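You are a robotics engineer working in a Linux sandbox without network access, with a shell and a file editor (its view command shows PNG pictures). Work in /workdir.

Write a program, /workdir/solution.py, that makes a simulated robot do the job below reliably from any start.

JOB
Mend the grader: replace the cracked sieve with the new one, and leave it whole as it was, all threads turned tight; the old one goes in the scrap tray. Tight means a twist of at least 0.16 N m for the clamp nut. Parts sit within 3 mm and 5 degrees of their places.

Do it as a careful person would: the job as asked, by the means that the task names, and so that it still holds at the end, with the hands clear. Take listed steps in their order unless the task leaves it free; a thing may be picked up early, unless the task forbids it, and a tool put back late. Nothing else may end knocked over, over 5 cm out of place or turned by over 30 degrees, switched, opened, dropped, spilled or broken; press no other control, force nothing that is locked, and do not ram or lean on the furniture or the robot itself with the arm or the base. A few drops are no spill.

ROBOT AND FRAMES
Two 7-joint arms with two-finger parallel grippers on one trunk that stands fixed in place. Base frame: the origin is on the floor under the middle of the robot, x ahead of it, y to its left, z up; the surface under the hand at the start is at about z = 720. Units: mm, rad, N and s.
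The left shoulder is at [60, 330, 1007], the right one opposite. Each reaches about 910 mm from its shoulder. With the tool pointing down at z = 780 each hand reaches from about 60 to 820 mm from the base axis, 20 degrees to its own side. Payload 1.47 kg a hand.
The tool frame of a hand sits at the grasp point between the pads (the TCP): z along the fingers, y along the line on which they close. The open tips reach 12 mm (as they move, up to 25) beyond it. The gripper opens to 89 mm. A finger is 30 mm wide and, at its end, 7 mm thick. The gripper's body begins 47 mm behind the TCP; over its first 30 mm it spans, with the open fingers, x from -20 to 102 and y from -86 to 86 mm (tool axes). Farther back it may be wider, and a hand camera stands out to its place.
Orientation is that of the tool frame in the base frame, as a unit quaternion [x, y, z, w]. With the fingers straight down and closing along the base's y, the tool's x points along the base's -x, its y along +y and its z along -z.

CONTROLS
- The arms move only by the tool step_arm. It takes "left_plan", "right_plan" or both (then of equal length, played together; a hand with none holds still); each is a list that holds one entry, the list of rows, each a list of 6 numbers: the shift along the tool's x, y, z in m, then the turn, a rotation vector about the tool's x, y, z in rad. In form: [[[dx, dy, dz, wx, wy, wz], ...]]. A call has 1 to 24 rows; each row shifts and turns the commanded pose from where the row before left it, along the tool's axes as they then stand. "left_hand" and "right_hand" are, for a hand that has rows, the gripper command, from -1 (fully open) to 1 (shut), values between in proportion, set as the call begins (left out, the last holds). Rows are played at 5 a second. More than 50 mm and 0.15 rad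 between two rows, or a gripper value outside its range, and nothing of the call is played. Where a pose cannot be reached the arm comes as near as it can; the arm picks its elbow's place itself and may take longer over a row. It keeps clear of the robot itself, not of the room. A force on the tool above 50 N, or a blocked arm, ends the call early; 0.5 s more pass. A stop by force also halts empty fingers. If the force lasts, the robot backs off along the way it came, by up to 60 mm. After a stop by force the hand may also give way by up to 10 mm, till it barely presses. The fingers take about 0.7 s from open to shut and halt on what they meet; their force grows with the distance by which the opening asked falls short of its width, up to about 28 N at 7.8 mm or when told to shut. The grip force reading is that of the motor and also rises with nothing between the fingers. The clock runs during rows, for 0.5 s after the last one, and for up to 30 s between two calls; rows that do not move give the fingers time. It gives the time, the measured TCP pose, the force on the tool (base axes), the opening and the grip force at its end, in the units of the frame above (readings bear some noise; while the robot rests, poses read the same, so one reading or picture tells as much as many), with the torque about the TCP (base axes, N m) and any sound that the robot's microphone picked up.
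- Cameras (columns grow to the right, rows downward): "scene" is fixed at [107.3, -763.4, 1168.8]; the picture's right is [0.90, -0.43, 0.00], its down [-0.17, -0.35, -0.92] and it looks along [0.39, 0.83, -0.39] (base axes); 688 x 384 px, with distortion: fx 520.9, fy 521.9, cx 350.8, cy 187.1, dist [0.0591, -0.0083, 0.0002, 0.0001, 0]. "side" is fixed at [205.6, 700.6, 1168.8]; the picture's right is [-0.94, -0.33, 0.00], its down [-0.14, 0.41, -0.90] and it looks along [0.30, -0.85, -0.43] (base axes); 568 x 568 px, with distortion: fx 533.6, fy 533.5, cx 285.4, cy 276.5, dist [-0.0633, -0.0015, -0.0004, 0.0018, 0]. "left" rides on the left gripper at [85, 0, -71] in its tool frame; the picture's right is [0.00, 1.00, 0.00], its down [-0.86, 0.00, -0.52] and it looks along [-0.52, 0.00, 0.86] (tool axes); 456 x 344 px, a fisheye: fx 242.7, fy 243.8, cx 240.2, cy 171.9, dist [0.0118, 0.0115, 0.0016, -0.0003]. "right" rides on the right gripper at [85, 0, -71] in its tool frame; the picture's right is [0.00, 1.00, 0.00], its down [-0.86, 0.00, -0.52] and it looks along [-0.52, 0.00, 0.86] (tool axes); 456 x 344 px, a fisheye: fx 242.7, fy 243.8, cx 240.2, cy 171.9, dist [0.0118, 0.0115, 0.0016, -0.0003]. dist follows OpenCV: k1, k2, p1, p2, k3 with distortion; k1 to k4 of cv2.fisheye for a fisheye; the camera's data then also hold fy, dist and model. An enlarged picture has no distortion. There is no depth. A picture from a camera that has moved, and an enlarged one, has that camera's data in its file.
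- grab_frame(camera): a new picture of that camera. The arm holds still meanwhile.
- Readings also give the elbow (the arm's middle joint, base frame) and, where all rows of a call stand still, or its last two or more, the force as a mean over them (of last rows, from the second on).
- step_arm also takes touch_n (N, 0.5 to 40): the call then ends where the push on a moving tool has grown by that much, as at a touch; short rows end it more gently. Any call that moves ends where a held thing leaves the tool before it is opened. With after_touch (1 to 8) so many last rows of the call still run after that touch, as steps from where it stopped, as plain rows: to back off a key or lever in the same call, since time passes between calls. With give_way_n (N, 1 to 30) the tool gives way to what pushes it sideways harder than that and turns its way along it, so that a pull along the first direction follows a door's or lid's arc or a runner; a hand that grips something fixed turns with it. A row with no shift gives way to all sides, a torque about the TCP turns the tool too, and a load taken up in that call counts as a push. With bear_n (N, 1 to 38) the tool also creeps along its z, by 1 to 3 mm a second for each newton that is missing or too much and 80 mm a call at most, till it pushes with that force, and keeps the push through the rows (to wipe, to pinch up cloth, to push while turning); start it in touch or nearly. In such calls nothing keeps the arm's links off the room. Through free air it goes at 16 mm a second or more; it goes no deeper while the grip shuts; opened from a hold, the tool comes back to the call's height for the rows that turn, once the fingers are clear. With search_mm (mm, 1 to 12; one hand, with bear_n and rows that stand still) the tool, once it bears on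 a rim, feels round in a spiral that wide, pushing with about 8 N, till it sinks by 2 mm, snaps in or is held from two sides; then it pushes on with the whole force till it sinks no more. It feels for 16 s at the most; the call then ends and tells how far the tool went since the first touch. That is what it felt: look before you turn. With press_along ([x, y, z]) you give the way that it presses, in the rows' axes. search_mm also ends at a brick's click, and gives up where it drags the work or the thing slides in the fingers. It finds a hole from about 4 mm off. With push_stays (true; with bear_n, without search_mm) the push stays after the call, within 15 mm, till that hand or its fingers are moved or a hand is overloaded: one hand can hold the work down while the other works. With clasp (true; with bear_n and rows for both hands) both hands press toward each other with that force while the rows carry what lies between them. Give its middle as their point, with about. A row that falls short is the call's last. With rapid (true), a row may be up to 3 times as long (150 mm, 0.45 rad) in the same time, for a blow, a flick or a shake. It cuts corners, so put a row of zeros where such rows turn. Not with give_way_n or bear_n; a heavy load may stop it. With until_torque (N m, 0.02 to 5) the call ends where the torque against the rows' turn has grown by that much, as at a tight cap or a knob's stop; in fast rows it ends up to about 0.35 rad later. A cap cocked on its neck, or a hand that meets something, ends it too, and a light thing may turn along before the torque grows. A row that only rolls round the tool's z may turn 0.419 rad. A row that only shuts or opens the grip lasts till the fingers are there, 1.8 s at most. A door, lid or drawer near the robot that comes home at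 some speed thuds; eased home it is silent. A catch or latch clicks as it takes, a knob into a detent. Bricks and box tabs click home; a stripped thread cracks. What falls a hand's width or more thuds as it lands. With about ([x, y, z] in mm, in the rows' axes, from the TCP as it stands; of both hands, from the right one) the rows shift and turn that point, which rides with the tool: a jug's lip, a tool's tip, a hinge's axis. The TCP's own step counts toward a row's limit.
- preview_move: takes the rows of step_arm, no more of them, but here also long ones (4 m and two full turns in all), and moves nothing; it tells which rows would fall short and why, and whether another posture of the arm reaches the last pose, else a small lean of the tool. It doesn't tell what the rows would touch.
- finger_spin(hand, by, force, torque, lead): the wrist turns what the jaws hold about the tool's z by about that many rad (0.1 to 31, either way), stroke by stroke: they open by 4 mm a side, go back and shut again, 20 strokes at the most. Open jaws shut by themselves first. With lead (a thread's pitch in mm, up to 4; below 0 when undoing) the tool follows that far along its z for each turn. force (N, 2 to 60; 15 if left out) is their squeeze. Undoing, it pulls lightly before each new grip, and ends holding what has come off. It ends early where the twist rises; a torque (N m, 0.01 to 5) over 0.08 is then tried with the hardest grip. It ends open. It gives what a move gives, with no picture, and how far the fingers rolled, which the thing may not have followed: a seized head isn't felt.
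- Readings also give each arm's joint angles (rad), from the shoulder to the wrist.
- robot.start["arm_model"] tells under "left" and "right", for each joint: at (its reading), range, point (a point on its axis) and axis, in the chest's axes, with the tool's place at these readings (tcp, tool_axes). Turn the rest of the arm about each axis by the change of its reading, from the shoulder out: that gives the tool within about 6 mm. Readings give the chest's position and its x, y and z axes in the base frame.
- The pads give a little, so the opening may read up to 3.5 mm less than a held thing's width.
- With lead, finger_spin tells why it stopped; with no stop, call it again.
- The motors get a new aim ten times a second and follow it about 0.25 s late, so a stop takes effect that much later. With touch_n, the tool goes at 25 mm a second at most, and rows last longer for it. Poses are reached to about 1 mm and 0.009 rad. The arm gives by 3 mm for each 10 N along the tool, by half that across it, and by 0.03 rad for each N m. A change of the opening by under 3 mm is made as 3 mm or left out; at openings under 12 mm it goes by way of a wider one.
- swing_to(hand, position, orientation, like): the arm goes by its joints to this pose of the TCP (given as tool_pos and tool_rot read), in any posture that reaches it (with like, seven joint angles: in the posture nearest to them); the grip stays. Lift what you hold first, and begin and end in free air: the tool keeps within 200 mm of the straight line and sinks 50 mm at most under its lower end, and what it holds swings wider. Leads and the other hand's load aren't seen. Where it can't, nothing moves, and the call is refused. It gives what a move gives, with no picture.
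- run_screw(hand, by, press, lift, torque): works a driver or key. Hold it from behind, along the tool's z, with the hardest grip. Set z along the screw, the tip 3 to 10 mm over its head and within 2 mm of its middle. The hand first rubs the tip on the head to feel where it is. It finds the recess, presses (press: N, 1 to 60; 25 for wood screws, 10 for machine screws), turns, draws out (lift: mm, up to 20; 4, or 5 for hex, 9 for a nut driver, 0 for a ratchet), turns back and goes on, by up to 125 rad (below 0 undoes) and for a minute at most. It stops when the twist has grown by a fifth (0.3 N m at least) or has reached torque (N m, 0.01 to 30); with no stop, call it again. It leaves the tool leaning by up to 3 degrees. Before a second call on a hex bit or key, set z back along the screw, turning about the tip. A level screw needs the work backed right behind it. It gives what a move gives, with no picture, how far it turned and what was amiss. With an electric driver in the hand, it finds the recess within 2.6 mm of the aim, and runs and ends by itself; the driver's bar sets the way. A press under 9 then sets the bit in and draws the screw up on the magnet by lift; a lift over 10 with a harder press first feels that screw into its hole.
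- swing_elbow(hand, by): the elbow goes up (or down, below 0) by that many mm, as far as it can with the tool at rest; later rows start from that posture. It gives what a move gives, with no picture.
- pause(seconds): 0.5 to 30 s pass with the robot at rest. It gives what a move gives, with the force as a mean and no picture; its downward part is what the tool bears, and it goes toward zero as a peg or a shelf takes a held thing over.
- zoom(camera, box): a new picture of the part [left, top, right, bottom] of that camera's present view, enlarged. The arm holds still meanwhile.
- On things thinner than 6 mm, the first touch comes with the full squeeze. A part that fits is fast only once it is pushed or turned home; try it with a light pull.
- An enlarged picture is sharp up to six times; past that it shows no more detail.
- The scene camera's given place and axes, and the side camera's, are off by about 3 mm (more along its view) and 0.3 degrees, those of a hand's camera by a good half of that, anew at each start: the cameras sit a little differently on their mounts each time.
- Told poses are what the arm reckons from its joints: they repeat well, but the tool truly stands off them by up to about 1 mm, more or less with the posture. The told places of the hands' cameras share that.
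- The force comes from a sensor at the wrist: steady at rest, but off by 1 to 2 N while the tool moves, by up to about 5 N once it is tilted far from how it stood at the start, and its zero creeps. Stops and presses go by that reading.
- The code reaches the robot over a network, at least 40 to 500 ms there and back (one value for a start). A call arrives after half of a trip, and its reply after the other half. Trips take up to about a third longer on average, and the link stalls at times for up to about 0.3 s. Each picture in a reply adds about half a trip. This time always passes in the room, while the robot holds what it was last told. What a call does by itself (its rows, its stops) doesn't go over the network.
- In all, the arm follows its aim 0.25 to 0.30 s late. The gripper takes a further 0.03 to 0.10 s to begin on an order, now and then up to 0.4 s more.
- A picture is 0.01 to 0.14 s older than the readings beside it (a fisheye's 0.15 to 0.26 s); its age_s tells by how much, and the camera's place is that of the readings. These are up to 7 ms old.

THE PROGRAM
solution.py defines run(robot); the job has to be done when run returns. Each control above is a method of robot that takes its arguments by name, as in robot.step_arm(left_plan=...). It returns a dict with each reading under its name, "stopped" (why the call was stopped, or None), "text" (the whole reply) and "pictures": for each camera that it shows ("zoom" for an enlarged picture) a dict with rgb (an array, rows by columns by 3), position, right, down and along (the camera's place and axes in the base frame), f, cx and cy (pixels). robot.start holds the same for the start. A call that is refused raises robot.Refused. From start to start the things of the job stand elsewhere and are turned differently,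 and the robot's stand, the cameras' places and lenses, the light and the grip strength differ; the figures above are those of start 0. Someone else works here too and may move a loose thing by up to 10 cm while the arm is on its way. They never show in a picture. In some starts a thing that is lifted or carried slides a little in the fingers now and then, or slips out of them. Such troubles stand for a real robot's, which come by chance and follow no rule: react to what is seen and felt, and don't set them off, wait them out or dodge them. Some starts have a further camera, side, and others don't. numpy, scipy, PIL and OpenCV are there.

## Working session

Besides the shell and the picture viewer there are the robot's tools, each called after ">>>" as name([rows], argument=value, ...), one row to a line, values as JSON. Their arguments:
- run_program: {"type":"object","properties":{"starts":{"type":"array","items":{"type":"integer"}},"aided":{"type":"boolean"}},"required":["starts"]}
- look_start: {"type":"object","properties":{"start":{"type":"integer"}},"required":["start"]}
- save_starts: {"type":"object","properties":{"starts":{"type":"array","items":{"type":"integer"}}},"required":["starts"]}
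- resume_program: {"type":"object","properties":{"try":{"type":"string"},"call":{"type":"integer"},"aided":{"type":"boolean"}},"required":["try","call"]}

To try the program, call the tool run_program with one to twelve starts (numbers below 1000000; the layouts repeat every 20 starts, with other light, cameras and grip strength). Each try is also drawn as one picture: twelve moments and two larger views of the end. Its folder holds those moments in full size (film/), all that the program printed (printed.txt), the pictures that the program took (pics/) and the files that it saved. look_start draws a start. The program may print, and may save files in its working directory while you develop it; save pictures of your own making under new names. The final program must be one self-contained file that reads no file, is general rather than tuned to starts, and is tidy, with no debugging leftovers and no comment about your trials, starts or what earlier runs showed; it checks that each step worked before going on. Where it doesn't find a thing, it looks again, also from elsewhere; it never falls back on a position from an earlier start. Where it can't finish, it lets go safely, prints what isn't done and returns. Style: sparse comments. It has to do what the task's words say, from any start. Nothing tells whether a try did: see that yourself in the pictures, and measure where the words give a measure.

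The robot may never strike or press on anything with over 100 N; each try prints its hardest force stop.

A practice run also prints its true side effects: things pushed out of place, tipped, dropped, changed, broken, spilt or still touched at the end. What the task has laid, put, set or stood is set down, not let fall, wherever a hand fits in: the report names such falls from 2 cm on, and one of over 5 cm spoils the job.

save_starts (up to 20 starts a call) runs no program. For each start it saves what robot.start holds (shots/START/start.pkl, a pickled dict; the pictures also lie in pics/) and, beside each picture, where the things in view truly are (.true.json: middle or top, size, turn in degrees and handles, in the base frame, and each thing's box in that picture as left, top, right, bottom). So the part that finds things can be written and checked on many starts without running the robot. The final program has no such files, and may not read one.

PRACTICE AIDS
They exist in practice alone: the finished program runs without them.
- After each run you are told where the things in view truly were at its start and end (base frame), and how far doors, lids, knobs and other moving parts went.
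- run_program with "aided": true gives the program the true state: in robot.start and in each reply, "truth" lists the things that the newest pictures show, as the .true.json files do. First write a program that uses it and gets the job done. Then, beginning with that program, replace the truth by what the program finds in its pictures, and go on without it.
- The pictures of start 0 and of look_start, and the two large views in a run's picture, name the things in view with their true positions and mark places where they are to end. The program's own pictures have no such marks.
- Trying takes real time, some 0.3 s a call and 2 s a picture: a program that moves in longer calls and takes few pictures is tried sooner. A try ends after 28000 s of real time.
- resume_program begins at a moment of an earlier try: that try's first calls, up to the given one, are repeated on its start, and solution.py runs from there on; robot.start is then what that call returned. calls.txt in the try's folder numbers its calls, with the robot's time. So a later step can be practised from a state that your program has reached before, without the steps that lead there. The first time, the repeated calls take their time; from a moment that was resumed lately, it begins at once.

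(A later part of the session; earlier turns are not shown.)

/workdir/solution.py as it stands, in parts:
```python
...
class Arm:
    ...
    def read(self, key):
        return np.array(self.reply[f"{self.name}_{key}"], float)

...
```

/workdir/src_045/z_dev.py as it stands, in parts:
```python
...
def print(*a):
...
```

View /workdir/view/a.png

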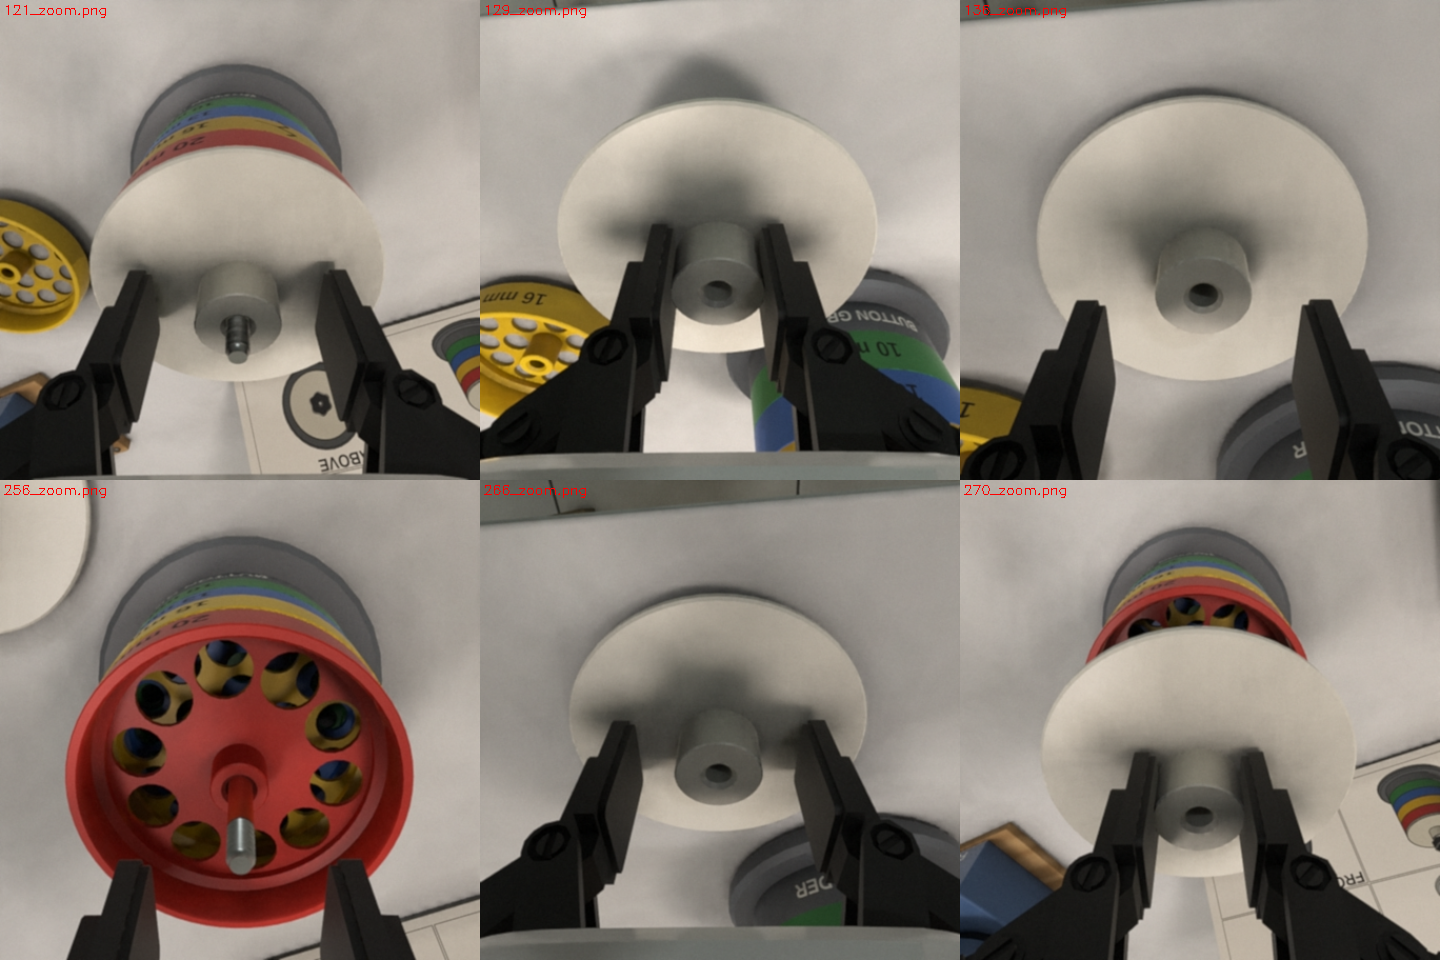

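```bash
cd /workdir; python - <<'E'
import ast,re,collections
s=open('solution.py').read(); t=ast.parse(s)
words=collections.Counter(re.findall(r'[A-Za-z_]\w*',s))
defs=[n.name for n in ast.walk(t) if isinstance(n,(ast.FunctionDef,ast.ClassDef))]
tops=[x.id for n in t.body if isinstance(n,ast.Assign) for x in n.targets if isinstance(x,ast.Name)]
print('unused:',[d for d in defs+tops if words[d]<2 and d!='run'])
print('imports:',[ast.unparse(n) for n in ast.walk(t) if isinstance(n,(ast.Import,ast.ImportFrom))])
print('lines',s.count('\n'),'longest',max(map(len,s.split('\n'))))
E
echo "-- file access / aids / leftovers:"; grep -n -i -E "open\(|truth|pickle|json|debug|todo|REPLAY|if False|trial|practice|earlier" solution.py
echo "-- prints and comments:"; grep -n -E "print\(|^\s*# [^-]" solution.py
for d in runs/045_*; do cmp -s solution.py $d/solution.py || echo "differs: $d"; done; tail -qn1 runs/045_*/printed.txt | sort | uniq -c
```

```text
unused: []
imports: ['from contextlib import suppress', 'import cv2', 'import numpy as np', 'from scipy.optimize import least_squares', 'from scipy.spatial.transform import Rotation']
lines 1352 longest 120
-- file access / aids / leftovers:
-- prints and comments:
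623:        # The camera's place is reckoned from the tool's, so that eye and hand agree.
692:            # A sieve will have to pass from one arm to the other, so a place is kept free for that.
1005:                print(f"Looking again: {why}.")
1056:                # The sieves stand in line, but lifting the red one may have turned this one a little.
1347:        print("The grader is mended.")
1349:        print(f"Stopped: {why}.")
1350:        print("Not done: " + ", ".join(f"{part.name} to the {goal}" for part, goal in job.steps))
     12 The grader is mended.
```

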